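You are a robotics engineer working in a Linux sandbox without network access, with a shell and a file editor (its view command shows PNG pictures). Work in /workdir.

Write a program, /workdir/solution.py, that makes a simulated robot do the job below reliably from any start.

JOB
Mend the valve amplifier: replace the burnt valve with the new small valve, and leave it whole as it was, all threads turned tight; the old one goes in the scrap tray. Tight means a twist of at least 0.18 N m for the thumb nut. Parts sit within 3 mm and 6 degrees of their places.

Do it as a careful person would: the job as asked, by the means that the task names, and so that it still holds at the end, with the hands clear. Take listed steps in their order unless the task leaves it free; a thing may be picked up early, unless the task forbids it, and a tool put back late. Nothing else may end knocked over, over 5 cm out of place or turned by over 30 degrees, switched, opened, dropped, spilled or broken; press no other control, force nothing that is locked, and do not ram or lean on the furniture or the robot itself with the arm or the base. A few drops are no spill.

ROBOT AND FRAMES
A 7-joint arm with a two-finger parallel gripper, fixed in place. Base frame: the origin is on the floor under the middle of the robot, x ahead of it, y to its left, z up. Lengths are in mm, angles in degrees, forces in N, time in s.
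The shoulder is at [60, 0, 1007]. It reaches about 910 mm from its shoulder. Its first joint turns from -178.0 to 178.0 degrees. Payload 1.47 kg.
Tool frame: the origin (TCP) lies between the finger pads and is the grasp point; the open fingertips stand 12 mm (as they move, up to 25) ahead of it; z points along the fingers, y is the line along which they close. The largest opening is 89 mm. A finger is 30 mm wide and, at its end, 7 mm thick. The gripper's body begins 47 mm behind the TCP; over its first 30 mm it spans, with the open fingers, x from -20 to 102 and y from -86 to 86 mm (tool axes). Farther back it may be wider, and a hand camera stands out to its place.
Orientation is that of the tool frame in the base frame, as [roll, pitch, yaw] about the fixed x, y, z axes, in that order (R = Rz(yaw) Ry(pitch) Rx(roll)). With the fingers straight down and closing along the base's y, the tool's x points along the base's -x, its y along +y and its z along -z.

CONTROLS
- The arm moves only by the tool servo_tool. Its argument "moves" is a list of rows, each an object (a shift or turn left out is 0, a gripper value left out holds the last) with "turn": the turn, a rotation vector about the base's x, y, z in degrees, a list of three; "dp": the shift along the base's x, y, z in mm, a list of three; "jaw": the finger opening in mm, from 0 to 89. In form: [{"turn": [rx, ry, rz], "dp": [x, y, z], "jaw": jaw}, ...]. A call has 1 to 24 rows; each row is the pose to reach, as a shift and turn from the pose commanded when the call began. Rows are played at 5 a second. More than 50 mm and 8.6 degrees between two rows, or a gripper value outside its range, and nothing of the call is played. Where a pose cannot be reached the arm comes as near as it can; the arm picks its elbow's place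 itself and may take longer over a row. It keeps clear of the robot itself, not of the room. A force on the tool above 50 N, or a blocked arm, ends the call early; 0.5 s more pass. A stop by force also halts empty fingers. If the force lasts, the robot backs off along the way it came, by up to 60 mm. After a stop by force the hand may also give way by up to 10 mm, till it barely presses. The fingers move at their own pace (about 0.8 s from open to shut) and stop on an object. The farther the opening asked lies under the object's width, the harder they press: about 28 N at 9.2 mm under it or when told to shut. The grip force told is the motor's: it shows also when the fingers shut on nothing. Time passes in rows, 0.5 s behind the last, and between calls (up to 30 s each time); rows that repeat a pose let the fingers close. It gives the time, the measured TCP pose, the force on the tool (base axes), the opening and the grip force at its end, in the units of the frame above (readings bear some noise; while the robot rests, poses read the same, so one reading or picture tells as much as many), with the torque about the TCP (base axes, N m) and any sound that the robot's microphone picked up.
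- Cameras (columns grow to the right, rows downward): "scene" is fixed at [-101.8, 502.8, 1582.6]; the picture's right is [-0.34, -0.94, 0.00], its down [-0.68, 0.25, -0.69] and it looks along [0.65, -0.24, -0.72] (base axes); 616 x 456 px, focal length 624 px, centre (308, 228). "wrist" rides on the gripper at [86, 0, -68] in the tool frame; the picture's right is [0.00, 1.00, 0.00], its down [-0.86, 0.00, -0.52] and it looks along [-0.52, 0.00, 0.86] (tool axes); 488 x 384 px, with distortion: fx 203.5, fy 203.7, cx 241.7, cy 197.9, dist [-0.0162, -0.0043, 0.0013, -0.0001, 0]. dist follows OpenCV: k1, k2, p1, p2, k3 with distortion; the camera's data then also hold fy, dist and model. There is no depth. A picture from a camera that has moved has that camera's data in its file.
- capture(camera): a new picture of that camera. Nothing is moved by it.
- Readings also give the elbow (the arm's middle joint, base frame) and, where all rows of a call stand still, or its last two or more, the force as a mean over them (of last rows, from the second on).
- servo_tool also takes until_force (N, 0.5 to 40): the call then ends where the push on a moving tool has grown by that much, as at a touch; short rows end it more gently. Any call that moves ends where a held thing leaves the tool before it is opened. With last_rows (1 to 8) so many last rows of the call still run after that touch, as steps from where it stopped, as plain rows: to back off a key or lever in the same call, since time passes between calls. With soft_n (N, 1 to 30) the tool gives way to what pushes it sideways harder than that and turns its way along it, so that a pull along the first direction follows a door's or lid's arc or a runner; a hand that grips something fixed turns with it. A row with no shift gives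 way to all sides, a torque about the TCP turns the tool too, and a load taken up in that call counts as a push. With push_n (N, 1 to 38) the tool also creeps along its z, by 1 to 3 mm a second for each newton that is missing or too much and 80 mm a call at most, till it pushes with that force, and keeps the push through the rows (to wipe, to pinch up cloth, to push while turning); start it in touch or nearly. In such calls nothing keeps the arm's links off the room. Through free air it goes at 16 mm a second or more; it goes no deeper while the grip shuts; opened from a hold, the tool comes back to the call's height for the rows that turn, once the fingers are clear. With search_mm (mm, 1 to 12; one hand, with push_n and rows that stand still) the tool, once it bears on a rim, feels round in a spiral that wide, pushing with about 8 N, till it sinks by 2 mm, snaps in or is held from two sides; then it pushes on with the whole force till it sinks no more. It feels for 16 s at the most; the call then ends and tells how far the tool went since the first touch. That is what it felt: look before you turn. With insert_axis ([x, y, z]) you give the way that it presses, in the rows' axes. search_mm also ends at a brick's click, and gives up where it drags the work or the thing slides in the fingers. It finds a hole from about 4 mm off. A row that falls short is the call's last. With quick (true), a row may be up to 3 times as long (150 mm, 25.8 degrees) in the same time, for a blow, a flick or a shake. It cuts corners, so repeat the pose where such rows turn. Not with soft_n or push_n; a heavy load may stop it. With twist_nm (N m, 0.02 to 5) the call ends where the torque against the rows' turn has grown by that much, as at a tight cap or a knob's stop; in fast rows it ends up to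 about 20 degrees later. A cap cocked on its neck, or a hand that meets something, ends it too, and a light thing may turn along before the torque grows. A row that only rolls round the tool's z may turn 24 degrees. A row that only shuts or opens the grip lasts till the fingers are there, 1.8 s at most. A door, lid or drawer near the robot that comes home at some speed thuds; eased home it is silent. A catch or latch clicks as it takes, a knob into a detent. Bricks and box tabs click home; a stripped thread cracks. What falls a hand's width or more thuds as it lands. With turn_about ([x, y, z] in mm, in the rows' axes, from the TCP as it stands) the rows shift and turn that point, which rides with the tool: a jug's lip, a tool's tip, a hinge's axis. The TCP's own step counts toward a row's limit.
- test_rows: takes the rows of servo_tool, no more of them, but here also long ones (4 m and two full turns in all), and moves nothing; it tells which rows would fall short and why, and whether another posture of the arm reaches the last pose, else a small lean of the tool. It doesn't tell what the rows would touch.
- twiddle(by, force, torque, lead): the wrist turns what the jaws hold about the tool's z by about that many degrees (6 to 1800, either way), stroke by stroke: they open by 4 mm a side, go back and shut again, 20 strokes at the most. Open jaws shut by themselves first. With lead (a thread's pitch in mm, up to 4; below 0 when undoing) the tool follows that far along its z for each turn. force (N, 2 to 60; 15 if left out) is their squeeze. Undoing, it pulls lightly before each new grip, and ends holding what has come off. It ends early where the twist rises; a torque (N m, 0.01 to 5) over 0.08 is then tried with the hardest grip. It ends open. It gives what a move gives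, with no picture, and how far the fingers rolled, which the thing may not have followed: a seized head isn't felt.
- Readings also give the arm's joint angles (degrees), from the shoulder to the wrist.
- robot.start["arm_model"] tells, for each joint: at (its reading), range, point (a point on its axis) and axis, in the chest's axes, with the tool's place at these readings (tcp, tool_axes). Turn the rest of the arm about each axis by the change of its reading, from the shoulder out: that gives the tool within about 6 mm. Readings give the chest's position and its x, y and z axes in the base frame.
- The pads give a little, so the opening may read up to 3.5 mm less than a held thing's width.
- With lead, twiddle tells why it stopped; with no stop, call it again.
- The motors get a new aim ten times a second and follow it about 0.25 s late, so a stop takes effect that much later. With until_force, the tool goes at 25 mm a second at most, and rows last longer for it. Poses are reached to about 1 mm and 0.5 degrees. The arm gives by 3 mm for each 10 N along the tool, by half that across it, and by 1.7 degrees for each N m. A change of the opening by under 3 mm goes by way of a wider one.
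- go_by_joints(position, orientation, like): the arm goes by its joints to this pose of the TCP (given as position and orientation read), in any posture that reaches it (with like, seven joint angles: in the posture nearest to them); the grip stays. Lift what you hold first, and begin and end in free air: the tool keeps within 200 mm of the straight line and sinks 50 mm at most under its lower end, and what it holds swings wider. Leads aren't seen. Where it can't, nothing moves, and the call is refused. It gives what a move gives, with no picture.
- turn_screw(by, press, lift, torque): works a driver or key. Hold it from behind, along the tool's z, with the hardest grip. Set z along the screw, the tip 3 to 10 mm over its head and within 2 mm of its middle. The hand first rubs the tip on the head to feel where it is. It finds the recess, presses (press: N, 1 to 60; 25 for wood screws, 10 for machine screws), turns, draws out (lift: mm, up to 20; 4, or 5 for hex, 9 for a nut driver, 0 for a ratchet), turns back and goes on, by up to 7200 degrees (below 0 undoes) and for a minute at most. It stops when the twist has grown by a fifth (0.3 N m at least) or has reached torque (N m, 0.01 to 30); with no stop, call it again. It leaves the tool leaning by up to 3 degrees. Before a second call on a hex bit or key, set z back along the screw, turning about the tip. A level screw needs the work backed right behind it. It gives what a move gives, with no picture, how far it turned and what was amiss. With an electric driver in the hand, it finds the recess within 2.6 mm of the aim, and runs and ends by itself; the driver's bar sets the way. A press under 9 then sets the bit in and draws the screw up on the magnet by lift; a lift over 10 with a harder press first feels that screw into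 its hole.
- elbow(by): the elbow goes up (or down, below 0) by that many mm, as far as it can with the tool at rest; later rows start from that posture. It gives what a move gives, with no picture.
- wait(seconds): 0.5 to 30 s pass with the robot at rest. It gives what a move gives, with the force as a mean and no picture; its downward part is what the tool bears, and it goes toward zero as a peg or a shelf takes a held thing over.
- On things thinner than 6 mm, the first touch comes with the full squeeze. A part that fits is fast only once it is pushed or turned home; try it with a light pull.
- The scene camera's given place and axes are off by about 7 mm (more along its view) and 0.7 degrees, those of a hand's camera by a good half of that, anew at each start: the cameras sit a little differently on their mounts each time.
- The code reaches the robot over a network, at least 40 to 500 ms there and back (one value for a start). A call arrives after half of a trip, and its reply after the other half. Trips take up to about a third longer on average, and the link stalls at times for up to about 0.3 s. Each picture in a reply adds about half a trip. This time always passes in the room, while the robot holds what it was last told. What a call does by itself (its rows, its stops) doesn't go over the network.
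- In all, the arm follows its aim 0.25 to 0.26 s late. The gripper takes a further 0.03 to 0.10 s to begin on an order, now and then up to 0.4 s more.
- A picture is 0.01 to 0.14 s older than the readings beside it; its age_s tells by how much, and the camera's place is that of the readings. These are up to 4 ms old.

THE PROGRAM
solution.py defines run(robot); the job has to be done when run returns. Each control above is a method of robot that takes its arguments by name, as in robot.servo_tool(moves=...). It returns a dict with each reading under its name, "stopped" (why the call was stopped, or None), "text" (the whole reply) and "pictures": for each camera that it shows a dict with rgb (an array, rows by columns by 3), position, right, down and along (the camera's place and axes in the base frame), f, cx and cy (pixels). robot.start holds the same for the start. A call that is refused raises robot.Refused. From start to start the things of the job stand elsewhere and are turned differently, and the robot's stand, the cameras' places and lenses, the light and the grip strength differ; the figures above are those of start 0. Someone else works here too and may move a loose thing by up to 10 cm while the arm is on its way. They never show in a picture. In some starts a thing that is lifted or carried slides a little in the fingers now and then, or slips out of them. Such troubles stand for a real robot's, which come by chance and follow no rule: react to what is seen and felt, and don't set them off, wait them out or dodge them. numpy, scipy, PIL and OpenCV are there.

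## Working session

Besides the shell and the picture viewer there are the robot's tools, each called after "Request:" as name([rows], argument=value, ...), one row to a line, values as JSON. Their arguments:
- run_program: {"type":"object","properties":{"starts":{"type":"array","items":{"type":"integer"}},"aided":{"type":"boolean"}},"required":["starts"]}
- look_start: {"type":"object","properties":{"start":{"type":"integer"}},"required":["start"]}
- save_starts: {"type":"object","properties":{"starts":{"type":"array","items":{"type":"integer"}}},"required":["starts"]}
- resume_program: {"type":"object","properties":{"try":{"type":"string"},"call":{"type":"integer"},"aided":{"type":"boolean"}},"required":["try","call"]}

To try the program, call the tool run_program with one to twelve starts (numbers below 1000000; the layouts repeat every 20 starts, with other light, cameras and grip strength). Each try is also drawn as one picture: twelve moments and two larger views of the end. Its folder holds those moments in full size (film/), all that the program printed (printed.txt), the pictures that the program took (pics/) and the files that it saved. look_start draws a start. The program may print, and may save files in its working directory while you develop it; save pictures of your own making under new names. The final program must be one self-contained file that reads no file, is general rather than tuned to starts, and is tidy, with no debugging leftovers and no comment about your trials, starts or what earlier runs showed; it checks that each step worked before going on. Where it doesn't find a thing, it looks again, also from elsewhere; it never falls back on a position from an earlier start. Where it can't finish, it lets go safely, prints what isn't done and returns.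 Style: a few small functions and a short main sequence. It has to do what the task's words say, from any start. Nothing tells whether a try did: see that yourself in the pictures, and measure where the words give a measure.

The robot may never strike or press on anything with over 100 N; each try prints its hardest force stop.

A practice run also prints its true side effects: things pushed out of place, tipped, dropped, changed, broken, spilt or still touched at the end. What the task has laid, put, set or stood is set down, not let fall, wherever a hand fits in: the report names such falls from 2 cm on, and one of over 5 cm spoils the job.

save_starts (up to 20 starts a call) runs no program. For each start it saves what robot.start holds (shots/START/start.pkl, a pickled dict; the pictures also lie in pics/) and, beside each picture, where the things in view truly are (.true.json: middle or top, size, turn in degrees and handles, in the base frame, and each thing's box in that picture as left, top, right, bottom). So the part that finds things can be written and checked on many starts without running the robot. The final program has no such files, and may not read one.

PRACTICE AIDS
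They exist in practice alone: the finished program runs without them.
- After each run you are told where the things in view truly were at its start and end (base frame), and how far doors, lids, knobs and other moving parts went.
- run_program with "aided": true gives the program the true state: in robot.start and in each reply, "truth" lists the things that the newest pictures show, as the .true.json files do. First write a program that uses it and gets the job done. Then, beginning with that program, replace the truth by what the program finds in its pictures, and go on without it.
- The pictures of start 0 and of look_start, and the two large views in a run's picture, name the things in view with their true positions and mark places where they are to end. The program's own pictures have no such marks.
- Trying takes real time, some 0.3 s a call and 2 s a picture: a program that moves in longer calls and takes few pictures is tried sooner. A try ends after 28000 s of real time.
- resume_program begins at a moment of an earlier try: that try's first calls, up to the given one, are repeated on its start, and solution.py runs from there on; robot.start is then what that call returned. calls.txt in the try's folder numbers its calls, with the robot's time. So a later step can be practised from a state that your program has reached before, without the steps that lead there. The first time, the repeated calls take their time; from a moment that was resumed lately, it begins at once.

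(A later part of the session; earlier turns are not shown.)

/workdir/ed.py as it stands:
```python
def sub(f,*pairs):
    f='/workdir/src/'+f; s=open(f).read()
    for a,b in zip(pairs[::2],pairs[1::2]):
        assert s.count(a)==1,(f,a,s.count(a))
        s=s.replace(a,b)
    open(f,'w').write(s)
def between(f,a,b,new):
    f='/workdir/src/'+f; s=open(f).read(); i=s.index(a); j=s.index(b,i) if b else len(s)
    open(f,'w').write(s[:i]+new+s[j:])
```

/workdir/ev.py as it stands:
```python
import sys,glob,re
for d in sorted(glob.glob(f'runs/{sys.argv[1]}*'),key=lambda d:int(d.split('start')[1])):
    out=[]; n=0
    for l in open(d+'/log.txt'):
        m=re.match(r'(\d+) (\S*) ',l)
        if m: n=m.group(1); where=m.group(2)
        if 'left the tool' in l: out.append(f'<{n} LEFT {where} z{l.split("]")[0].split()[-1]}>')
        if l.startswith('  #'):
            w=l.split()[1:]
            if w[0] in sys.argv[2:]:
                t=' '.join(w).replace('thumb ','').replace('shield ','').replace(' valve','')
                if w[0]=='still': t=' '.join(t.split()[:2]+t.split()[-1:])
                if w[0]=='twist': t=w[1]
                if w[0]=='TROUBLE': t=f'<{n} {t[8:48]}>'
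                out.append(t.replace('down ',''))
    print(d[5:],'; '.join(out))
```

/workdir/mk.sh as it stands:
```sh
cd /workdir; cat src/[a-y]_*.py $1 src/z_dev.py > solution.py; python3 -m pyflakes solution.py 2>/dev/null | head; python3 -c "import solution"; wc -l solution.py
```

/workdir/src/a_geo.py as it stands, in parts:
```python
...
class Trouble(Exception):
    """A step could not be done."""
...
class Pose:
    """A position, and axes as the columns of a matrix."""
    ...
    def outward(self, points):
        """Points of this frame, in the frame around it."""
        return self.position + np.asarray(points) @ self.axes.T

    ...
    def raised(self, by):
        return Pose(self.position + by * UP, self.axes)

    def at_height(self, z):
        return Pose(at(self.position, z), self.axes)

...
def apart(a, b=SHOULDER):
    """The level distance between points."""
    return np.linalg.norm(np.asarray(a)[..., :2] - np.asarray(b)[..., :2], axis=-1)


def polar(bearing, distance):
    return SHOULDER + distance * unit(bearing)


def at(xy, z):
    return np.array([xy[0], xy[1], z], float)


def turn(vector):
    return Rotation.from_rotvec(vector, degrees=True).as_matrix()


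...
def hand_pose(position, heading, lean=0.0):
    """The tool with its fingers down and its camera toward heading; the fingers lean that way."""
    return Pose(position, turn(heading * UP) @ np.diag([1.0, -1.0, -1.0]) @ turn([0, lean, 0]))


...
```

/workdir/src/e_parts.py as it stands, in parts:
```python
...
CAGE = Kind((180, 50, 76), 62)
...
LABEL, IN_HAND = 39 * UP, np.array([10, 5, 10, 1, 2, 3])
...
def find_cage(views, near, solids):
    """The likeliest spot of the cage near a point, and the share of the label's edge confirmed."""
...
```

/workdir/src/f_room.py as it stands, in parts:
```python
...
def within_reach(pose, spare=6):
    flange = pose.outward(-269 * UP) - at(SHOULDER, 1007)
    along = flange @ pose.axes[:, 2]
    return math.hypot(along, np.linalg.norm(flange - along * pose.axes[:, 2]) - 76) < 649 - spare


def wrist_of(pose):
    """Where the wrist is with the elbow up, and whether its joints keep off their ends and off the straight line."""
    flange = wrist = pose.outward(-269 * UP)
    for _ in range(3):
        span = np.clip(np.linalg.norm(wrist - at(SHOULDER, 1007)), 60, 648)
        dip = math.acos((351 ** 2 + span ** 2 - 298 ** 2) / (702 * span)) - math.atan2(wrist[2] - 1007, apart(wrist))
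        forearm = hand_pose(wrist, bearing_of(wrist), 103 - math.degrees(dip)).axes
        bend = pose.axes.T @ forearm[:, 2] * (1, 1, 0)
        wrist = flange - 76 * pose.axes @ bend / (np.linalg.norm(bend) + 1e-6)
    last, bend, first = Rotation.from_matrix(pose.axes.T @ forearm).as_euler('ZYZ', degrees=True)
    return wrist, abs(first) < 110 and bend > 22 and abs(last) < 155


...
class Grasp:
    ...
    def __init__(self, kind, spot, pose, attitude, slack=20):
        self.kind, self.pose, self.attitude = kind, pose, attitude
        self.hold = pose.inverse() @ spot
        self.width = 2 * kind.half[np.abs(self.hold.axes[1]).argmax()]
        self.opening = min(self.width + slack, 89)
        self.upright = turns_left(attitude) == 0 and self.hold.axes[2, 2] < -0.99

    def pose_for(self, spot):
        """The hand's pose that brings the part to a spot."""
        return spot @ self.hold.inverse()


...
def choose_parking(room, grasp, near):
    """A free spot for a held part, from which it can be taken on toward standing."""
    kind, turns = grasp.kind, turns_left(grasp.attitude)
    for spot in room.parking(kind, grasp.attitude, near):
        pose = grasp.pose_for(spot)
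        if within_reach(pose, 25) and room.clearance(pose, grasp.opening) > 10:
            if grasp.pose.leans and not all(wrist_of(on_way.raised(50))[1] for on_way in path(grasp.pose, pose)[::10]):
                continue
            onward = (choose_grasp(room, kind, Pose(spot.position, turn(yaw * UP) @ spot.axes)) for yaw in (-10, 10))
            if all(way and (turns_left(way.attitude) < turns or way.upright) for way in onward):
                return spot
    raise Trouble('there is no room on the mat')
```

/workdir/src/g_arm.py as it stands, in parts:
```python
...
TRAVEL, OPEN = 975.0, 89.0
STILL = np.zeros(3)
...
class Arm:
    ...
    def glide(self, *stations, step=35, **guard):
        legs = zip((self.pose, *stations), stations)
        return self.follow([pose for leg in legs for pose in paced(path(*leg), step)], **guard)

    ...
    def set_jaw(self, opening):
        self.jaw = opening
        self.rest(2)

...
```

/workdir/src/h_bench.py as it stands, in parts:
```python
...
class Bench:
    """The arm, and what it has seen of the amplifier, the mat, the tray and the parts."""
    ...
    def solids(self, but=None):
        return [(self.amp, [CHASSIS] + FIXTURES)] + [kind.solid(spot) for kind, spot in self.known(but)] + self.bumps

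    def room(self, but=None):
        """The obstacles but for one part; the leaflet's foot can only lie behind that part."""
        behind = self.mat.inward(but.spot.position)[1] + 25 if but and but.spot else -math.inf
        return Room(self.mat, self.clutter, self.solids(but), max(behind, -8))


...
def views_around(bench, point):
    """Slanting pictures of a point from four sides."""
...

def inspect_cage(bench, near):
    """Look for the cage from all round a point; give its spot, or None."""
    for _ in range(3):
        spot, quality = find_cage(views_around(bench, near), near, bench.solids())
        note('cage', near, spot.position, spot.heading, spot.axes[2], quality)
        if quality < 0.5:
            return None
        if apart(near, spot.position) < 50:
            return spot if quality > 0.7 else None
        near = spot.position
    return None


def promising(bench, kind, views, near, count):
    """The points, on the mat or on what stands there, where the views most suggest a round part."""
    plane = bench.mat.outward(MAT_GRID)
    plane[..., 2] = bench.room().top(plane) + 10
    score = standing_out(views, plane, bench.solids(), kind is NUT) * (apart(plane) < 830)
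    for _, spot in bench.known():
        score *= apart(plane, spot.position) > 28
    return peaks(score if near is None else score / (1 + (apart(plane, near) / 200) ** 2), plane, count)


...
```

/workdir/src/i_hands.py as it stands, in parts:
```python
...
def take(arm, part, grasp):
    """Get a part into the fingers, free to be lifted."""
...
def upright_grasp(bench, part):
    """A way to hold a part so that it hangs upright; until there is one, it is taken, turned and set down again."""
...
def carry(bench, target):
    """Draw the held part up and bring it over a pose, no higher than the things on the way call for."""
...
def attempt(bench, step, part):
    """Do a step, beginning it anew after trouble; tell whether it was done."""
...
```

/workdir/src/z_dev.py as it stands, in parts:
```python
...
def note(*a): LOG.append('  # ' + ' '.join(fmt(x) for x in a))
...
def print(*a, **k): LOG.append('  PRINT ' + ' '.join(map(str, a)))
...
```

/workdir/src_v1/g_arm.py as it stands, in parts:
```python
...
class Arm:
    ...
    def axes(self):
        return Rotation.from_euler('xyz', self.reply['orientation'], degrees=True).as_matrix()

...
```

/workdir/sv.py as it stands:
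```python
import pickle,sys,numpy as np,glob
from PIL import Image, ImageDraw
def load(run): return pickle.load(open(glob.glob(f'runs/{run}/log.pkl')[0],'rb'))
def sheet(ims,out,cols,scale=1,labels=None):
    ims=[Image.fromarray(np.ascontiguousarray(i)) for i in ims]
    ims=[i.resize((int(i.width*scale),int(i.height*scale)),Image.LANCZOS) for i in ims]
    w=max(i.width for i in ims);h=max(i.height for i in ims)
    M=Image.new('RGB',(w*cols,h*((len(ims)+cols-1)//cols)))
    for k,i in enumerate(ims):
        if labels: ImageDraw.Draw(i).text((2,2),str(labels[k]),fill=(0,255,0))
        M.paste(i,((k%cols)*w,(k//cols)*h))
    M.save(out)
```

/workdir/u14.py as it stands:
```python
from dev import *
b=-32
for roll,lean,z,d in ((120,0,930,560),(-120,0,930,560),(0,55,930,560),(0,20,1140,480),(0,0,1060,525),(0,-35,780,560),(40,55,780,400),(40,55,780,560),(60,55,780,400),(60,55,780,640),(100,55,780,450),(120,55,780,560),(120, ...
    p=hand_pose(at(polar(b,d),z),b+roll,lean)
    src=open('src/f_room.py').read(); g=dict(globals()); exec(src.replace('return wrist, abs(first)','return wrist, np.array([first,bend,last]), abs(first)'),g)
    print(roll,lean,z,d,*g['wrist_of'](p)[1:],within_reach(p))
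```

```bash
cd /workdir && sed -i 's/103 - math.degrees(dip)/74 - math.degrees(dip)/' src/f_room.py; python3 u14.py | head -5; cat > u15.py <<'EOF'
from dev import *
src=open('src/f_room.py').read(); g=dict(globals()); exec(src.replace('return wrist, abs(first)','return wrist, np.array([first,bend,last]), abs(first)'),g)
for lean,z in ((55,780),(55,975),(30,780),(-35,780),(15,790),(0,777)):
    for d in (350,450,550,650,750):
        out=[]
        for roll in (0,20,40,60,80,100,120):
            p=hand_pose(at(polar(0,d),z),roll,lean); _,j,ok=g['wrist_of'](p)
            out.append(('%4d%4d%4d'%tuple(j))+('*' if ok and within_reach(p) else ' '))
        print(lean,z,d,'|'.join(out))
EOF
python3 u15.py
```

```text
120 0 930 560 [  0.   62.3 120. ] True True
-120 0 930 560 [   0.    62.3 -120. ] True True
0 55 930 560 [-180.     6.5  180. ] False True
0 20 1140 480 [ 0.  64.4 -0. ] True True
0 0 1060 525 [ 0.  80.8  0. ] True True
55 780 350  180  42-180 |-139  45 170 |-104  50 164 | -78  56 161 | -58  64 158 | -43  72 158 | -30  80 161 
55 780 450  180  38-180 |-142  41 167 |-109  47 159 | -81  55 153*| -60  65 150*| -45  76 151*| -32  88 153*
55 780 550  180  31-180 |-141  34 162 |-107  43 151*| -80  54 144*| -60  67 141*| -45  83 141*| -35 102 142*
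55 780 650  180  21-180 |-135  27 153 |-101  39 139*| -76  54 132*| -58  72 128*| -46  98 124 | -37 109 135 
55 780 750  180   7-180 |-122  20 136 | -89  37 122*| -68  57 116*| -55  81 112 | -47  96 122 | -38 108 134 
55 975 350    0   1   0 | -68  23  82*| -67  55 109*| -58  73 124*| -48  84 134*| -39  94 141*| -30 104 149*
55 975 450  180  21-180 |-101  17 114 | -77  44 114*| -64  65 122*| -52  80 129*| -42  94 135*| -33 108 142*
55 975 550  180  23-180 |-105  17 118 | -80  41 114*| -65  61 118*| -54  80 123*| -45  99 127*| -40 123 127 
55 975 650  180  19-180 | -98  16 110 | -77  39 108*| -64  61 111*| -54  84 113*| -49 109 112 | -41 121 126 
55 975 750    0  16   0 | -78  16  89 | -69  40  96*| -59  65  99*| -54  91 100 | -49 106 112 | -42 119 125 
30 780 350  180   1-180 |-131   9 144 | -88  20 128 | -65  31 131*| -49  40 137*| -36  49 144*| -26  55 152*
30 780 450  180  19-180 |-122   8 135 | -81  20 120 | -61  31 123*| -47  42 130*| -35  53 138*| -25  62 147*
30 780 550    0  11   0 | -82   8  96 | -68  21 105 | -54  34 113*| -42  47 122*| -32  60 131*| -23  71 141*
30 780 650    0  24   0*| -48  11  63 | -52  25  88*| -45  40 101*| -37  56 112*| -29  72 122*| -22  93 131 
30 780 750    0  11   0 | -31  19  47 | -37  34  72*| -35  52  87*| -31  74  98 | -28  84 115 | -23  92 131 
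-35 780 350    0  71   0*|   8  70   8*|  17  66  17*|  27  60  24*|  38  53  31*|  52  45  36*|  70  35  40*
-35 780 450    0  82   0*|   8  80  11*|  17  75  21*|  27  67  30*|  37  57  37*|  51  47  44*|  68  35  48*
-35 780 550    0 105   0 |   8 100  14*|  17  89  26*|  26  77  37*|  35  64  45*|  47  51  52*|  61  37  58*
-35 780 650    0 108   0 |   9 107  16 |  18 103  31 |  25  96  46 |  33  77  55*|  42  58  63*|  53  41  70*
-35 780 750    0 108   0 |   9 107  16 |  18 102  32 |  26  96  47 |  32  86  62 |  36  75  78 |  42  51  85*
15 790 350    0   7   0 | -27  10  45 | -34  17  73 | -33  24  94*| -29  31 111*| -23  37 126*| -17  42 140*
15 790 450    0  10   0 | -22  13  40 | -30  19  69 | -30  27  90*| -26  34 107*| -21  41 123*| -16  47 137*
15 790 550    0  16   0 | -15  19  34 | -23  25  62*| -24  33  84*| -22  41 102*| -19  49 118*| -14  56 134*
15 790 650    0  26   0*| -11  28  30*| -17  35  56*| -19  43  77*| -18  52  96*| -16  61 113*| -13  71 129*
15 790 750    0  42   0*|  -7  44  26*| -12  51  49*| -14  64  69 | -15  73  89 | -14  79 108 | -12  84 126 
0 777 350    0  26   0*|   0  26  19*|   0  26  40*|   0  26  59*|   0  26  79*|   0  26  99*|   0  26 119*
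0 777 450    0  31   0*|   0  31  20*|   0  31  40*|   0  31  59*|   0  31  80*|   0  31 100*|   0  31 119*
0 777 550    0  40   0*|   0  40  20*|   0  40  40*|   0  40  59*|   0  40  80*|   0  40  99*|   0  40 119*
0 777 650    0  52   0*|   0  52  19*|   0  52  40*|   0  52  59*|   0  52  80*|   0  52  99*|   0  52 119*
0 777 750    0  74   0 |   0  74  19 |   0  74  40 |   0  74  59 |   0  74  79 |   0  74  99 |   0  74 119 
```

```bash
cd /workdir && cat > e1.py <<'EOF'
from ed import *
sub('f_room.py','bend > 22','bend > 15','self.kind, self.pose, self.attitude = kind, pose, attitude','self.kind, self.spot, self.pose, self.attitude = kind, spot, pose, attitude',
'''    raise Trouble('there is no room on the mat')
''','''    return grasp.spot
''','''from which it can be taken on toward standing."""''','''from which it can be taken on toward standing; else the one it came from."""''')
between('h_bench.py','def inspect_cage','def promising','''def inspect_cage(bench, near):
    """Look for the cage from all round a point, then from before its label; give its spot, or None."""
    views = []
    for _ in range(3):
        views += views_around(bench, near)
        spot, quality = find_cage(views, near, bench.solids())
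        note('cage', near, spot.position, spot.heading, spot.axes[2], quality)
        if quality < 0.5:
            return None
        if apart(near, spot.outward(2 * LABEL)) < 50:
            return spot if quality > 0.7 else None
        near = spot.outward(2 * LABEL)
    return None


''')
EOF
python3 e1.py; cat > x_drop.py <<'EOF'

def drop(bench, part, rng, high, tilts):
    arm = bench.arm
    take(arm, part, upright_grasp(bench, part))
    spot = choose_parking(bench.room(), arm.grasp, bench.mat.outward((-250, -100, 0)))
    pose = arm.grasp.pose_for(spot).raised(high)
    carry(bench, pose)
    tilt = rng.uniform(*tilts) * rng.choice([-1, 1])
    axis = np.array([0, 1, 0]) if part.kind is not CAGE else np.array([1, 0, 0])
    arm.glide(pose.raised(20) @ Pose(STILL, turn(tilt * axis)), pose @ Pose(STILL, turn(tilt * axis)), step=15)
    arm.load = None
    arm.set_jaw(89)
    part.fitted, part.lost_at = False, arm.pose.position
    note('DROPPED', part.name, tilt)
    arm.glide(arm.pose.at_height(TRAVEL))

def run(robot):
    bench = Bench(robot)
    rng = np.random.default_rng(int(robot.start['position'][0] * 10))
    for step in [(make_ready, bench.new), *[(take_off, part) for part in (*bench.nuts, bench.cage, bench.can)]]:
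        if not attempt(bench, *step):
            return
    n = (50, (20, 40))
    for part, how in [(bench.nuts[0], n), (bench.nuts[1], n), (bench.nuts[0], n), (bench.new, (8, (18, 25))), (bench.can, (12, (24, 30))), (bench.cage, (18, (30, 35)))]:
        ok = attempt(bench, lambda b, p: drop(b, p, rng, *how), part) and attempt(bench, upright_grasp, part)
        print(part.name[-4:], ok)
        if not ok:
            return
EOF
bash mk.sh x_drop.py
```

```text
1565 solution.py
```

Request:
run_program(starts=[2,6,10,14,17,19,21], aided=true)

```text
start 2: the program ran to its end; ended at 1007 s after 481 calls; force stops 0; side effects: va chassis is still touched; picture: runs/035_start2/film.png
truly, at the start (base frame, mm): valve amplifier middle [488.0, 361.0, 819.0], turned -60.0 degrees; valve cage middle [464.0, 347.0, 838.0], turned -60.0 degrees; small valve middle [285.0, 540.0, 777.0], turned 94.0 degrees; shield can middle [444.0, 382.0, 833.0], turned -60.0 degrees; thumb nut middle [426.0, 413.0, 884.0], turned -60.0 degrees; thumb nut middle [502.0, 282.0, 884.0], turned -60.0 degrees; scrap top [627.0, 165.0, 754.0], turned -65.0 degrees
truly, at the end (base frame, mm): valve amplifier middle [488.0, 361.0, 819.0], turned -60.0 degrees; valve cage middle [157.0, 623.0, 788.0], turned -139.0 degrees; small valve middle [285.0, 540.0, 777.0], turned 94.0 degrees; shield can middle [397.0, 525.0, 782.0], turned -123.0 degrees; thumb nut middle [186.0, 511.0, 758.0], turned -79.0 degrees; thumb nut middle [379.0, 380.0, 758.0], turned -171.0 degrees; burnt valve middle [444.0, 382.0, 832.0], turned -60.0 degrees; valve holder middle [314.0, 461.0, 762.0], turned -30.0 degrees; amplifier leaflet middle [643.0, 532.0, 883.0], turned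 -49.0 degrees; scrap tray middle [627.0, 165.0, 764.0], turned -65.0 degrees
truly, parts that move: disc write button slides from 0 (shut) to 2 (open) mm: -0 at the start, -0 to -0 on the way, -0 at the end
8 troubles;  nut True  nut False

start 6: the program ran to its end; ended at 277 s after 130 calls; force stops 0; side effects: none; picture: runs/035_start6/film.png
truly, at the start (base frame, mm): valve amplifier middle [357.0, -460.0, 819.0], turned -136.0 degrees; valve cage middle [338.0, -440.0, 838.0], turned -136.0 degrees; tall valve middle [338.0, -440.0, 838.0], turned -136.0 degrees; tall valve middle [309.0, -468.0, 838.0], turned -136.0 degrees; small valve middle [592.0, -405.0, 760.0], turned -138.0 degrees; shield can middle [366.0, -412.0, 833.0], turned -136.0 degrees; thumb nut middle [392.0, -387.0, 884.0], turned -136.0 degrees; thumb nut middle [283.0, -493.0, 884.0], turned -136.0 degrees; scrap top [223.0, -711.0, 754.0], turned -164.0 degrees; valve holder middle [543.0, -347.0, 762.0], turned -137.0 degrees; orange patch lead middle [683.0, -20.0, 754.0]
truly, at the end (base frame, mm): valve amplifier middle [357.0, -460.0, 819.0], turned -136.0 degrees; valve cage middle [338.0, -440.0, 838.0], turned -136.0 degrees; small valve middle [592.0, -405.0, 760.0], turned -138.0 degrees; thumb nut middle [392.0, -387.0, 884.0], turned -136.0 degrees; thumb nut middle [283.0, -493.0, 884.0], turned -136.0 degrees; scrap top [223.0, -711.0, 754.0], turned -164.0 degrees; valve holder middle [543.0, -347.0, 762.0], turned -137.0 degrees; amplifier leaflet middle [568.0, -595.0, 883.0], turned -138.0 degrees; orange jack plug middle [736.0, -108.0, 757.0], turned -135.0 degrees; orange jack plug middle [770.0, -74.0, 757.0], turned -135.0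 degrees; disc writer lid middle [957.0, -589.0, 798.0], turned to -0.0 degrees (shut 0.0, open 100.0); orange patch lead middle [683.0, -20.0, 754.0]; marker pen middle [1004.0, -410.0, 759.0], turned -55.0 degrees
truly, parts that move: disc writer lid turns from 0 (shut) to 100 (open) degrees: -0 at the start, -0 to -0 on the way, -0 at the end; disc write button slides from 0 (shut) to 2 (open) mm: -0 at the start, -0 to -0 on the way, -0 at the end
8 troubles;

start 10: the program ran to its end; ended at 2247 s after 1009 calls; force stops 0; side effects: va nut a on the floor; picture: runs/035_start10/film.png
truly, at the start (base frame, mm): valve amplifier middle [622.0, 11.0, 819.0], turned -95.0 degrees; valve cage middle [594.0, 13.0, 838.0], turned -95.0 degrees; small valve middle [735.0, -67.0, 777.0], turned -83.0 degrees; shield can middle [597.0, 53.0, 833.0], turned -95.0 degrees; thumb nut middle [600.0, 89.0, 884.0], turned -95.0 degrees; thumb nut middle [587.0, -62.0, 884.0], turned -95.0 degrees; scrap top [733.0, -233.0, 754.0], turned -113.0 degrees
truly, at the end (base frame, mm): valve amplifier middle [621.0, 11.0, 819.0], turned -95.0 degrees; valve cage middle [594.0, 350.0, 788.0], turned -107.0 degrees; tall valve middle [593.0, 13.0, 838.0], turned -95.0 degrees; tall valve middle [590.0, -27.0, 838.0], turned -95.0 degrees; small valve middle [735.0, -67.0, 777.0], turned -83.0 degrees; burnt valve middle [597.0, 53.0, 832.0], turned -95.0 degrees; scrap top [733.0, -233.0, 754.0], turned -113.0 degrees; valve holder middle [760.0, 163.0, 762.0], turned -74.0 degrees; amplifier leaflet middle [935.0, -54.0, 883.0], turned -93.0 degrees; scrap tray middle [733.0, -233.0, 764.0], turned -113.0 degrees
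truly, parts that move: disc write button slides from 0 (shut) to 2 (open) mm: -0 at the start, -0 to -0 on the way, -0 at the end
9 troubles;  nut False

start 14: the program ran to its end; ended at 1583 s after 675 calls; force stops 0; side effects: none; picture: runs/035_start14/film.png
truly, at the start (base frame, mm): valve amplifier middle [532.0, 444.0, 819.0], turned 2.0 degrees; valve cage middle [532.0, 416.0, 838.0], turned 2.0 degrees; tall valve middle [532.0, 416.0, 838.0], turned 2.0 degrees; tall valve middle [572.0, 417.0, 838.0], turned 2.0 degrees; small valve middle [375.0, 508.0, 777.0], turned -7.0 degrees; shield can middle [492.0, 414.0, 833.0], turned 2.0 degrees; thumb nut middle [456.0, 413.0, 884.0], turned 2.0 degrees; thumb nut middle [608.0, 418.0, 884.0], turned 2.0 degrees; scrap top [734.0, 320.0, 754.0], turned -70.0 degrees
truly, at the end (base frame, mm): 
0 troubles;  nut True  nut True  nut True alve True  can True cage True

start 17: the program ran to its end; ended at 2806 s after 1252 calls; force stops 0; side effects: none; picture: runs/035_start17/film.png
truly, at the start (base frame, mm): valve amplifier middle [576.0, -50.0, 819.0], turned -95.0 degrees; valve cage middle [548.0, -48.0, 838.0], turned -95.0 degrees; small valve middle [633.0, 174.0, 777.0], turned 32.0 degrees; shield can middle [551.0, -8.0, 833.0], turned -95.0 degrees; thumb nut middle [554.0, 28.0, 884.0], turned -95.0 degrees; thumb nut middle [542.0, -124.0, 884.0], turned -95.0 degrees; scrap top [657.0, -337.0, 754.0], turned -111.0 degrees
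truly, at the end (base frame, mm): valve amplifier middle [576.0, -50.0, 819.0], turned -94.0 degrees; valve cage middle [551.0, 361.0, 788.0], turned 14.0 degrees; tall valve middle [548.0, -48.0, 838.0], turned -94.0 degrees; tall valve middle [545.0, -88.0, 838.0], turned -94.0 degrees; small valve middle [615.0, 228.0, 777.0], turned 134.0 degrees; shield can middle [479.0, -348.0, 782.0], turned 128.0 degrees; thumb nut middle [522.0, -242.0, 758.0], turned -100.0 degrees; thumb nut middle [540.0, 225.0, 758.0], turned -20.0 degrees; burnt valve middle [551.0, -8.0, 832.0], turned -94.0 degrees; scrap top [657.0, -337.0, 754.0], turned -111.0 degrees; orange patch lead middle [498.0, 468.0, 754.0]; orange jack plug middle [597.0, 444.0, 757.0], turned -90.0 degrees; orange jack plug middle [597.0, 492.0, 757.0], turned -90.0 degrees; valve holder middle [568.0, 123.0, 762.0], turned -94.0 degrees
truly, parts that move: disc writer lid turns from 0 (shut) to 100 (open) degrees: -0 at the start, -0 to -0 on the way, -0 at the end; disc write button slides from 0 (shut) to 2 (open) mm: -0 at the start, -0 to -0 on the way, -0 at the end
8 troubles;  nut True  nut True  nut True alve True  can True cage True

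start 19: the program ran to its end; ended at 1596 s after 690 calls; force stops 0; side effects: none; picture: runs/035_start19/film.png
truly, at the start (base frame, mm): valve amplifier middle [387.0, 407.0, 819.0], turned -1.0 degrees; valve cage middle [387.0, 379.0, 838.0], turned -1.0 degrees; tall valve middle [387.0, 379.0, 838.0], turned -1.0 degrees; tall valve middle [427.0, 379.0, 838.0], turned -1.0 degrees; small valve middle [232.0, 578.0, 777.0], turned -166.0 degrees; shield can middle [347.0, 380.0, 833.0], turned -1.0 degrees; thumb nut middle [311.0, 380.0, 884.0], turned -1.0 degrees; thumb nut middle [463.0, 378.0, 884.0], turned -1.0 degrees; scrap top [604.0, 250.0, 754.0], turned -19.0 degrees
truly, at the end (base frame, mm): valve amplifier middle [387.0, 407.0, 819.0], turned -1.0 degrees; valve cage middle [281.0, 554.0, 788.0], turned 148.0 degrees; tall valve middle [387.0, 379.0, 838.0], turned -1.0 degrees; tall valve middle [427.0, 379.0, 838.0], turned -1.0 degrees; small valve middle [198.0, 559.0, 777.0], turned 170.0 degrees; shield can middle [198.0, 472.0, 782.0], turned 119.0 degrees; thumb nut middle [125.0, 600.0, 758.0], turned -171.0 degrees; thumb nut middle [25.0, 630.0, 758.0], turned -50.0 degrees; burnt valve middle [347.0, 379.0, 832.0], turned -1.0 degrees; scrap top [604.0, 250.0, 754.0], turned -19.0 degrees; valve holder middle [313.0, 665.0, 762.0], turned -25.0 degrees; orange jack plug middle [37.0, 806.0, 757.0], turned -45.0 degrees; amplifier leaflet middle [530.0, 665.0, 883.0], turned -45.0 degrees; orange patch lead middle [-50.0, 754.0, 754.0]; orange jack plug middle [3.0, 840.0, 757.0], turned -45.0 degrees
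truly, parts that move: black disc case lid turns from 0 (shut) to 170 (open) degrees: -0 at the start, -0 to -0 on the way, -0 at the end; disc write button slides from 0 (shut) to 2 (open) mm: -0 at the start, -0 to -0 on the way, -0 at the end
0 troubles;  nut True  nut True  nut True alve True  can True cage True

start 21: the program ran to its end; ended at 4780 s after 1893 calls; force stops 0; side effects: none; picture: runs/035_start21/film.png
truly, at the start (base frame, mm): valve amplifier middle [418.0, 350.0, 819.0], turned -52.0 degrees; valve cage middle [396.0, 332.0, 838.0], turned -52.0 degrees; small valve middle [519.0, 475.0, 777.0], turned 48.0 degrees; shield can middle [371.0, 364.0, 833.0], turned -52.0 degrees; thumb nut middle [349.0, 392.0, 884.0], turned -52.0 degrees; thumb nut middle [443.0, 273.0, 884.0], turned -52.0 degrees; scrap top [573.0, 187.0, 754.0], turned -84.0 degrees
truly, at the end (base frame, mm): 
truly, parts that move: disc write button slides from 0 (shut) to 2 (open) mm: -0 at the start, -0 to -0 on the way, -0 at the end
10 troubles;  nut True  nut True  nut True alve True  can False
```

```bash
cd /workdir; python3 ev.py 035 TROUBLE | cut -c1-400; grep -c "travel>swing" runs/035*/log.txt | tr '\n' ' '
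```

```text
035_start2 <375 the fingers met something over the nut>; <387 the fingers met something over the nut>; <403 the fingers met something over the nut>; <415 the fingers met something over the nut>; <432 the fingers met something over the nut>; <449 the fingers met something over the nut>; <465 the fingers met something over the nut>; <481 the fingers met something over the nut>
035_start6 <32 there is no room for the fingers round t>; <46 there is no room for the fingers round t>; <60 there is no room for the fingers round t>; <74 there is no room for the fingers round t>; <88 there is no room for the fingers round t>; <102 there is no room for the fingers round t>; <116 there is no room for the fingers round t>; <130 there is no room for the fingers round t>
035_start10 <180 LEFT take_off>park>set_down>lower>carry>lift z928.5>; <180 the nut slipped out of the fingers>; <298 the nut is not between the fingers>; <376 the nut slipped out of the fingers>; <512 the nut does not stay upright>; <658 the nut does not stay upright>; <800 the nut does not stay upright>; <938 LEFT upright_grasp>park>set_down>lower>carry z827.3>; <938 the nut slipped out of the f
035_start14 
035_start17 <187 the nut slipped out of the fingers>; <188 LEFT free_hand>glide z829.4>; <188 LEFT free_hand>glide zone>; <188 the arm fell short: stopped in row 2: th>; <188 LEFT free_hand>glide zone.>; <299 the nut slipped out of the fingers>; <300 LEFT free_hand>glide z824.0>; <300 LEFT free_hand>glide zone>; <300 the arm fell short: stopped in row 1: th>; <300 LEFT free_hand>glide zone.>; <644
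035_start19 
035_start21 <309 LEFT upright_grasp>park>set_down>lower>carry>lift z779.7>; <309 the nut slipped out of the fingers>; <537 the nut is not between the fingers>; <869 the can does not stay upright>; <1019 the can does not stay upright>; <1168 the can does not stay upright>; <1314 the can does not stay upright>; <1458 the can does not stay upright>; <1607 the can does not stay upright>; <1750 the can
runs/035_start10/log.txt:3 runs/035_start14/log.txt:1 runs/035_start17/log.txt:1 runs/035_start19/log.txt:3 runs/035_start2/log.txt:0 runs/035_start21/log.txt:2 runs/035_start6/log.txt:0 
```

```bash
cd /workdir; python3 ev2.py 035_start2 nut 9 | grep "^start2 " | cut -c1-700; echo; python3 ev.py 035_start6 closer TROUBLE | cut -c1-200; echo; python3 ev.py 035_start10 closer grasp park down TROUBLE | tr ';' '\n' | sed -n '1,60p' | cut -c1-75 | paste - - - | cut -c1-230
```

```text
start2 @246 nut 26.1; inspect [215 524 762] [0.73 0.68 0] 0.38; inspect [214 527 762] [0.79 0.62 0] 0.48; closer [214 527 762] [0.75 0.66 0] 0.47 4 T=nut[214 528 763 132 90]; grasp nut [206 520 777] -33 -1 45 False; park [199 468 762] [-1 0 0]; down nut [0.54 0.14 -0.30]; inspect [197 467 762] [0.60 -0.80 0] 0.45; closer [197 466 762] [0.72 -0.69 0] 0.50 3 T=nut[197 467 763 45 90]
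start2 @344 nut 36.8; inspect [349 323 762] [0.92 -0.39 0] 0.14; inspect [378 378 762] [0.83 0.56 0] 0.43; closer [379 380 758] [0 0 -1] 0.45 4 T=nut[379 380 758 -171 180]; grasp nut [379 380 777] -20 -1 45 False; <375 the fingers met something over the n>; inspect [377 380 762] [0.99 0.10 0] 0.41; closer [379 380 758] [0 0 -1] 0.37 3 T=nut[379 380 758 -171 180]; grasp nut [379 380 777] -20 -1 45 False

035_start6 closer [591.7 -404.8 760.5] [0.67 -0.74 0.00] 0.60 4; <32 there is no room for the fingers round t>; closer [592.5 -405.0 760.5] [0.67 -0.74 0.00] 0.64 4; <46 there is no room for the finge

035_start10 closer [734.8 -68.4 777.0] [0.00 0.00 1.00] 0.59 4	 grasp nut [600.1 88.6 903.0] -119.0 -1.00 45.4 True	 park [595.3 210.3 758.0] [-200.0 -230.0] [0.00 0.00 1.00]
 nut [-0.15 0.29 1.60]	 grasp nut [586.5 -62.8 903.0] -119.0 -1.00 45.4 True	 park [595.7 -189.7 758.0] [200.0 -230.0] [0.00 0.00 1.00]
 <180 LEFT take_off>park>set_down>lower>carry>lift z928.5>	 <180 the nut slipped out of the fingers>	 grasp nut [586.4 -62.9 903.0] -119.0 -1.00 45.4 True
 park [595.7 -189.7 758.0] [200.0 -230.0] [0.00 0.00 1.00]	 nut [0.43 0.56 -1.80]	 grasp cage [593.1 13.2 862.0] 83.6 -1.00 70.0 True
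 park [595.2 350.3 788.0] [-340.0 -230.0] [0.00 0.00 1.00]	 cage [-1.66 0.81 0.01]	 grasp can [596.4 52.6 854.0] 79.5 -1.00 48.0 True
 park [575.8 -289.7 782.5] [300.0 -250.0] [0.00 0.00 1.00]	 can [0.13 -0.03 -0.40]	 closer [594.1 210.0 758.0] [0.00 0.00 1.00] 0.59 4
 grasp nut [594.1 210.0 777.0] 53.5 -1.00 45.4 True	 closer [712.1 233.6 758.0] [0.00 -0.00 -1.00] 0.49 4	 grasp nut [712.1 233.6 777.0] 55.3 -1.00 45.4 False
 <298 the nut is not between the fingers>	 closer [788.8 259.9 758.0] [0.00 -0.00 -1.00] 0.69 2	 grasp nut [777.3 263.0 778.6] -35.1 -0.57 45.4 False
 park [788.8 259.9 758.0] [-249.5 -36.5] [0.00 0.00 -1.00]	 nut [-0.27 -0.19 -0.21]	 closer [788.0 260.2 758.0] [0.00 -0.00 -1.00] 0.65 2
 grasp nut [776.6 263.3 778.6] -35.2 -0.57 45.4 False	 park [788.0 260.2 758.0] [-249.7 -37.3] [0.00 0.00 -1.00]	 nut [0.86 -0.25 0.42]
 closer [788.5 259.4 758.0] [0.00 -0.00 -1.00] 0.68 2	 grasp nut [777.1 262.5 778.6] -35.1 -0.57 45.4 False	 park [788.5 259.4 758.0] [-249.0 -36.8] [0.00 0.00 -1.00]
 <376 the nut slipped out of the fingers>	 closer [788.3 258.7 758.0] [0.00 0.00 1.00] 0.72 2	 grasp nut [788.3 258.7 781.2] -19.6 -0.87 45.4 False
 park [655.3 210.3 758.0] [-200.0 -170.0] [0.00 0.00 1.00]	 nut [-0.06 -0.32 -0.35]	 closer [655.3 209.8 758.0] [0.00 -0.00 -1.00] 0.47 4
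 grasp nut [655.3 209.8 777.0] -4.42 -1.00 45.4 False	 park [555.3 190.2 758.0] [-180.0 -270.0] [0.00 0.00 -1.00]	 nut [-0.03 0.61 0.20]
 closer [554.8 190.5 758.0] [0.00 -0.00 -1.00] 0.50 4	 grasp nut [554.8 190.5 777.0] 23.9 -1.00 45.4 False	 park [555.3 190.2 758.0] [-180.0 -270.0] [0.00 0.00 -1.00]
 nut [-0.41 0.58 -0.10]	 closer [554.3 192.0 758.0] [0.00 -0.00 -1.00] 0.46 4	 grasp nut [554.3 192.0 777.0] 23.8 -1.00 45.4 False
 park [555.3 190.2 758.0] [-180.0 -270.0] [0.00 0.00 -1.00]	 nut [-0.08 0.52 0.90]	 closer [553.8 190.2 758.0] [0.00 -0.00 -1.00] 0.50 4
 grasp nut [553.8 190.2 777.0] 98.9 -1.00 45.4 False	 park [535.3 190.2 758.0] [-180.0 -290.0] [0.00 0.00 -1.00]	 nut [0.41 -0.58 0.00]
 <512 the nut does not stay upright>	 closer [535.6 189.0 758.0] [0.00 -0.00 -1.00] 0.47 4	 grasp nut [525.3 194.9 778.6] -52.7 -0.57 45.4 False
 park [535.6 189.0 758.0] [-178.7 -289.8] [0.00 0.00 -1.00]	 nut [0.40 -1.17 -0.33]	 closer [535.6 187.2 758.0] [0.00 -0.00 -1.00] 0.48 4
```

```bash
cd /workdir && ls && wc -l src/* && cat mk.sh && cat src/a_geo.py src/b_view.py
```

```text
cal.pkl
cmp.py
cmp2.py
col.py
dev.py
dev_v1.py
dome.pkl
e1.py
ed.py
ev.py
ev2.py
gp.py
lg.sh
lib0.py
mk.sh
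mont.py
pics
pp.sh
runs
shots
solution.py
src
src_v1
start0
survey1.py
sv.py
t1.py
t10.py
t11.py
t12.py
t13.py
t14.py
t15.py
t16.py
t17.py
t2.py
t3.py
t4.py
t5.py
t6.py
t7.py
t8.py
t9.py
tools.py
u1.out
u1.py
u10.py
u11.py
u12.py
u13.py
u14.py
u15.py
u2.py
u3.py
u4.py
u5.py
u6.py
u7.py
u8.py
u9.py
v.py
view
x1.py
x_drop.py
x_el.py
y_data.py
  173 src/a_geo.py
  122 src/b_view.py
   95 src/c_amp.py
   88 src/d_mat.py
  155 src/e_parts.py
  171 src/f_room.py
  156 src/g_arm.py
  235 src/h_bench.py
  302 src/i_hands.py
   40 src/z_dev.py
 1537 total
cd /workdir; cat src/[a-y]_*.py $1 src/z_dev.py > solution.py; python3 -m pyflakes solution.py 2>/dev/null | head; python3 -c "import solution"; wc -l solution.py
"""Replace the burnt valve of the valve amplifier with the new small valve.

Lengths are in mm and angles in degrees. A box is (x0, x1, y0, y1, z0, z1) in the frame
of the thing that it belongs to, and a solid is a level pose with its boxes.
"""
import itertools
import math
from collections import namedtuple
from functools import cached_property

import cv2
import numpy as np
from scipy import ndimage
from scipy.optimize import least_squares
from scipy.spatial.transform import Rotation

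TABLE, DECK, CAGE_TOP, STUD_TOP = 750.0, 800.0, 876.0, 888.0
SHOULDER = np.array([60.0, 0.0])
UP = np.array([0.0, 0.0, 1.0])

# The amplifier: x along its front, y toward its back, z as in the base frame.
STUDS, SOCKET, CAGE_MIDDLE = [(-76, -28), (76, -28)], (-40, -28), (0, -28)
CHASSIS = (-110, 110, -70, 70, TABLE, DECK)
FIXTURES = [(-91, -65, 32, 58, DECK, 840), (-23, 3, 32, 58, DECK, 840), (14, 92, 22, 66, DECK, 856),
            (-11, 51, -39, -17, DECK, 870), *[(x - 3, x + 3, y - 3, y + 3, DECK, STUD_TOP) for x, y in STUDS]]
DECK_SIZE, LABEL_SIZE = (218.0, 138.0), (40.0, 30.0)

# The hand behind its fingers, in the tool frame.
HAND = [(-25, 25, -52, 52, -100, -49), (-38, 38, -52, 52, -190, -100), (-46, 46, -46, 46, -300, -190)]
FITTINGS = [(-57, -30, -28, 28, -125, -84), (74, 112, -16, 16, -104, -66), (38, 80, -8, 8, -130, -88)]


class Trouble(Exception):
    """A step could not be done."""


# ---------------------------------------------------------------- geometry

class Pose:
    """A position, and axes as the columns of a matrix."""

    def __init__(self, position, axes=np.eye(3)):
        self.position, self.axes = np.array(position, float), axes

    def __matmul__(self, inner):
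        return Pose(self.outward(inner.position), self.axes @ inner.axes)

    def outward(self, points):
        """Points of this frame, in the frame around it."""
        return self.position + np.asarray(points) @ self.axes.T

    def inward(self, points):
        return (points - self.position) @ self.axes

    def inverse(self):
        return Pose(self.inward(np.zeros(3)), self.axes.T)

    def raised(self, by):
        return Pose(self.position + by * UP, self.axes)

    def at_height(self, z):
        return Pose(at(self.position, z), self.axes)

    @property
    def z(self):
        return self.position[2]

    @property
    def heading(self):
        return heading_of(self.axes[:, 0])

    @property
    def leans(self):
        """Whether a hand at this pose is far from pointing straight down."""
        return self.axes[2, 2] > -0.9

    @property
    def roll(self):
        """The heading, counted from the bearing at which the shoulder sees this pose."""
        return wrap(self.heading - bearing_of(self.position))


def wrap(angle):
    return (angle + 180) % 360 - 180


def unit(heading):
    return np.array([math.cos(math.radians(heading)), math.sin(math.radians(heading))])


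def heading_of(vector):
    return math.degrees(math.atan2(vector[1], vector[0]))


def bearing_of(point):
    return heading_of(point[:2] - SHOULDER)


def apart(a, b=SHOULDER):
    """The level distance between points."""
    return np.linalg.norm(np.asarray(a)[..., :2] - np.asarray(b)[..., :2], axis=-1)


def polar(bearing, distance):
    return SHOULDER + distance * unit(bearing)


def at(xy, z):
    return np.array([xy[0], xy[1], z], float)


def turn(vector):
    return Rotation.from_rotvec(vector, degrees=True).as_matrix()


def turn_between(start, end):
    return Rotation.from_matrix(end @ start.T).as_rotvec(degrees=True)


def level_pose(xy, heading):
    return Pose(at(xy, 0), turn(heading * UP))


def hand_pose(position, heading, lean=0.0):
    """The tool with its fingers down and its camera toward heading; the fingers lean that way."""
    return Pose(position, turn(heading * UP) @ np.diag([1.0, -1.0, -1.0]) @ turn([0, lean, 0]))


def grid(xs, ys, z):
    x, y = np.meshgrid(xs, ys)
    return np.stack([x, y, np.full(x.shape, float(z))], -1)


def rectangle(size, middle, step):
    """Points along a level rectangle, clear of its corners, and their outward normals."""
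    points, normals = [], []
    for normal in np.array([(1, 0), (0, 1), (-1, 0), (0, -1)]):
        out, side = size if normal[0] else size[::-1]
        for s in np.linspace(3 - side / 2, side / 2 - 3, int(side / step)):
            points.append(middle + at(normal * out / 2 + s * normal[::-1], 0))
            normals.append(at(normal, 0))
    return np.array(points), np.array(normals)


def skin(boxes, step=9):
    """Points spread over the faces of boxes."""
    points = []
    for box in boxes:
        lines = [np.linspace(a, b, math.ceil((b - a) / step) + 1) for a, b in zip(box[0::2], box[1::2])]
        block = np.stack(np.meshgrid(*lines), -1).reshape(-1, 3)
        points.append(block[((block == box[0::2]) | (block == box[1::2])).any(1)])
    return np.vstack(points)


def hidden(eye, points, boxes, margin):
    """Which points lie in or behind one of the boxes, as seen from eye."""
    rays = points - eye
    rays = np.where(np.abs(rays) < 1e-6, 1e-6, rays)
    result = np.zeros(points.shape[:-1], bool)
    for box in boxes:
        a = (np.array(box[0::2]) - margin - eye) / rays
        b = (np.array(box[1::2]) + margin - eye) / rays
        enter, leave = np.minimum(a, b).max(-1), np.maximum(a, b).min(-1)
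        result |= (enter < leave) & (enter < 1) & (leave > 0)
    return result


def finger_boxes(opening):
    tip = np.interp(opening, [0, 20, 35, 50, 60, 89], [24.4, 25.3, 24.5, 23.1, 21.2, 12.3])
    y = opening / 2
    one = [(-15, 15, y, y + 7, tip - 43, tip), (-8, 8, y, y + 15, tip - 43, tip - 7),
           (-15, 15, y - 5, y + 22, tip - 70, tip - 43), (-8, 8, y, min(y + 48, 86), -100, tip - 62)]
    return one + [(x0, x1, -y1, -y0, z0, z1) for x0, x1, y0, y1, z0, z1 in one]


# ---------------------------------------------------------------- pictures

class View:
    """A picture, with its camera and the hand that carried it."""

    def __init__(self, picture, tool, opening, mount):
        self.rgb = np.asarray(picture['rgb'], np.float32)
        self.grey = self.rgb.mean(2)
        self.focal = np.array([picture['f'], picture.get('fy', picture['f'])])
        self.centre = np.array([picture['cx'], picture['cy']])
        self.dist = np.array(picture.get('dist', np.zeros(5)), float)
        self.given = Pose(picture['position'], np.array([picture['right'], picture['down'], picture['along']]).T)
        self.hand = (tool, finger_boxes(opening) + HAND[:1])
        self.correct(mount)

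    def correct(self, mount):
        """Apply the camera's shift and turn on its mount."""
        self.camera = self.given @ Pose(mount[:3], turn(mount[3:]))
        self.eye = self.camera.position

    def excess(self, channel):
        """A channel's excess over blue, which a white sheen leaves as it is; what glares counts as yellow."""
        own, blue = self.rgb[..., channel], self.rgb[..., 2]
        return np.maximum(own - np.median((own + 5) / (blue + 5)) * blue, 3 * (self.rgb[..., :2].min(2) - 210))

    @cached_property
    def warm(self):
        return self.excess(0)

    @cached_property
    def golden(self):
        """The share of yellow in each pixel, which a shadow leaves as it is."""
        return np.clip(self.excess(1) / (self.grey + 15), 0, 1)

    @cached_property
    def slopes(self):
        """The relative change of brightness to the right and downward."""
        return np.stack(np.gradient(cv2.GaussianBlur(np.log(self.grey + 10), (0, 0), 0.7))[::-1], -1)

    def project(self, points):
        p = self.camera.inward(points)
        depth = np.maximum(p[..., 2], 1e-3)
        x, y = np.clip(p[..., 0] / depth, -2, 2), np.clip(p[..., 1] / depth, -2, 2)
        k1, k2, p1, p2, k3 = self.dist
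        r = x * x + y * y
        gain = 1 + r * (k1 + r * (k2 + r * k3))
        u = x * gain + 2 * p1 * x * y + p2 * (r + 2 * x * x)
        v = y * gain + p1 * (r + 2 * y * y) + 2 * p2 * x * y
        return np.stack([u, v], -1) * self.focal + self.centre

    def shows(self, points, solids=(), margin=3, border=4):
        """Which points lie in the picture, behind neither the hand nor one of the solids."""
        pixels = self.project(points)
        shown = ((pixels > border) & (pixels < np.array(self.grey.shape[::-1]) - border - 1)).all(-1)
        shown &= self.camera.inward(points)[..., 2] > 10
        for (pose, boxes), spare in [(self.hand, 2), *[(solid, margin) for solid in solids]]:
            shown &= ~hidden(pose.inward(self.eye), pose.inward(points), boxes, spare)
        return shown

    def sample(self, image, points):
        return read_pixels(image, self.project(points))


def read_pixels(image, pixels):
    flat = pixels.reshape(-1, 2).astype(np.float32)
    rows = np.pad(flat, ((0, -len(flat) % 512 or 512), (0, 0))).reshape(-1, 512, 2)
    values = cv2.remap(np.asarray(image, np.float32), rows, None, cv2.INTER_LINEAR, borderMode=cv2.BORDER_REPLICATE)
    return values.reshape(-1, *image.shape[2:])[:len(flat)].reshape(pixels.shape[:-1] + image.shape[2:])


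# What a view should show of a flat thing's outline: points and outward normals in that thing's frame.
Sight = namedtuple('Sight', 'view image points normals')


def find_edges(sight, pose, reach):
    """Near each point of a sight, the strongest step from bright inside to dark outside."""
    view, image, points, normals = sight
    pixels, along, out = (view.project(pose.outward(points + step)) for step in (0, np.cross(UP, normals), normals))
    along = (along - pixels) / (np.linalg.norm(along - pixels, axis=1, keepdims=True) + 1e-9)
    across = along[:, ::-1] * [1, -1]
    across *= np.sign(np.sum(across * (out - pixels), 1, keepdims=True))
    steps = np.arange(-reach - 2, reach + 2.01, 0.25)
    line = pixels[:, None] + steps[:, None] * across[:, None]
    profile = sum(read_pixels(image, line + k * along[:, None]) for k in (-1, 0, 1)) / 3
    fall = -ndimage.gaussian_filter1d(profile, 3, axis=1, order=1, mode='nearest')
    best = fall[:, 8:-8].argmax(1) + 8
    rows = np.arange(len(best))
    inner, outer = profile[rows, best - 8], profile[rows, best + 8]
    clear = (inner > 1.3 * np.maximum(outer, 0) + 8) & (best > 8) & (best < len(steps) - 9)
    return view, points[clear], (pixels + steps[best][:, None] * across)[clear], across[clear]


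def solve_pose(edges, pose, freedom, slack, mount=()):
    """The pose, and if given the camera's mount, that best explain the edges, and how many agree.

    freedom tells how far the pose may well shift along, and turn about, each of its own axes.
    """
    def moved(x):
        return pose @ Pose(x[:3] * freedom[:3], turn(x[3:6] * freedom[3:]))

    def misfit(x):
        parts = [x[:6], x[6:7] - 0.3, x[7:10] / 10, x[10:]]
        for view, points, pixels, across in edges:
            if len(mount):
                view.correct(x[7:])
            parts.append(np.sum((view.project(moved(x).outward(points)) - pixels) * across, 1) + x[6])
        return np.concatenate(parts)

    x = least_squares(misfit, [0] * 6 + [0.3, *mount], loss='cauchy', f_scale=slack, x_scale='jac').x
    return moved(x), x[7:], np.sum(np.abs(misfit(x)[len(x):]) < 1)


def fit_outline(sights, pose, freedom):
    """The pose that fits the sights near a guess, and the share of their points that confirm it."""
    for reach in (9, 5, 3, 2):
        edges = [find_edges(sight, pose, reach) for sight in sights]
        if sum(len(points) for _, points, _, _ in edges) < 12:
            return pose, 0.0
        pose, _, good = solve_pose(edges, pose, freedom, reach / 4)
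    return pose, good / sum(len(sight.points) for sight in sights)
```

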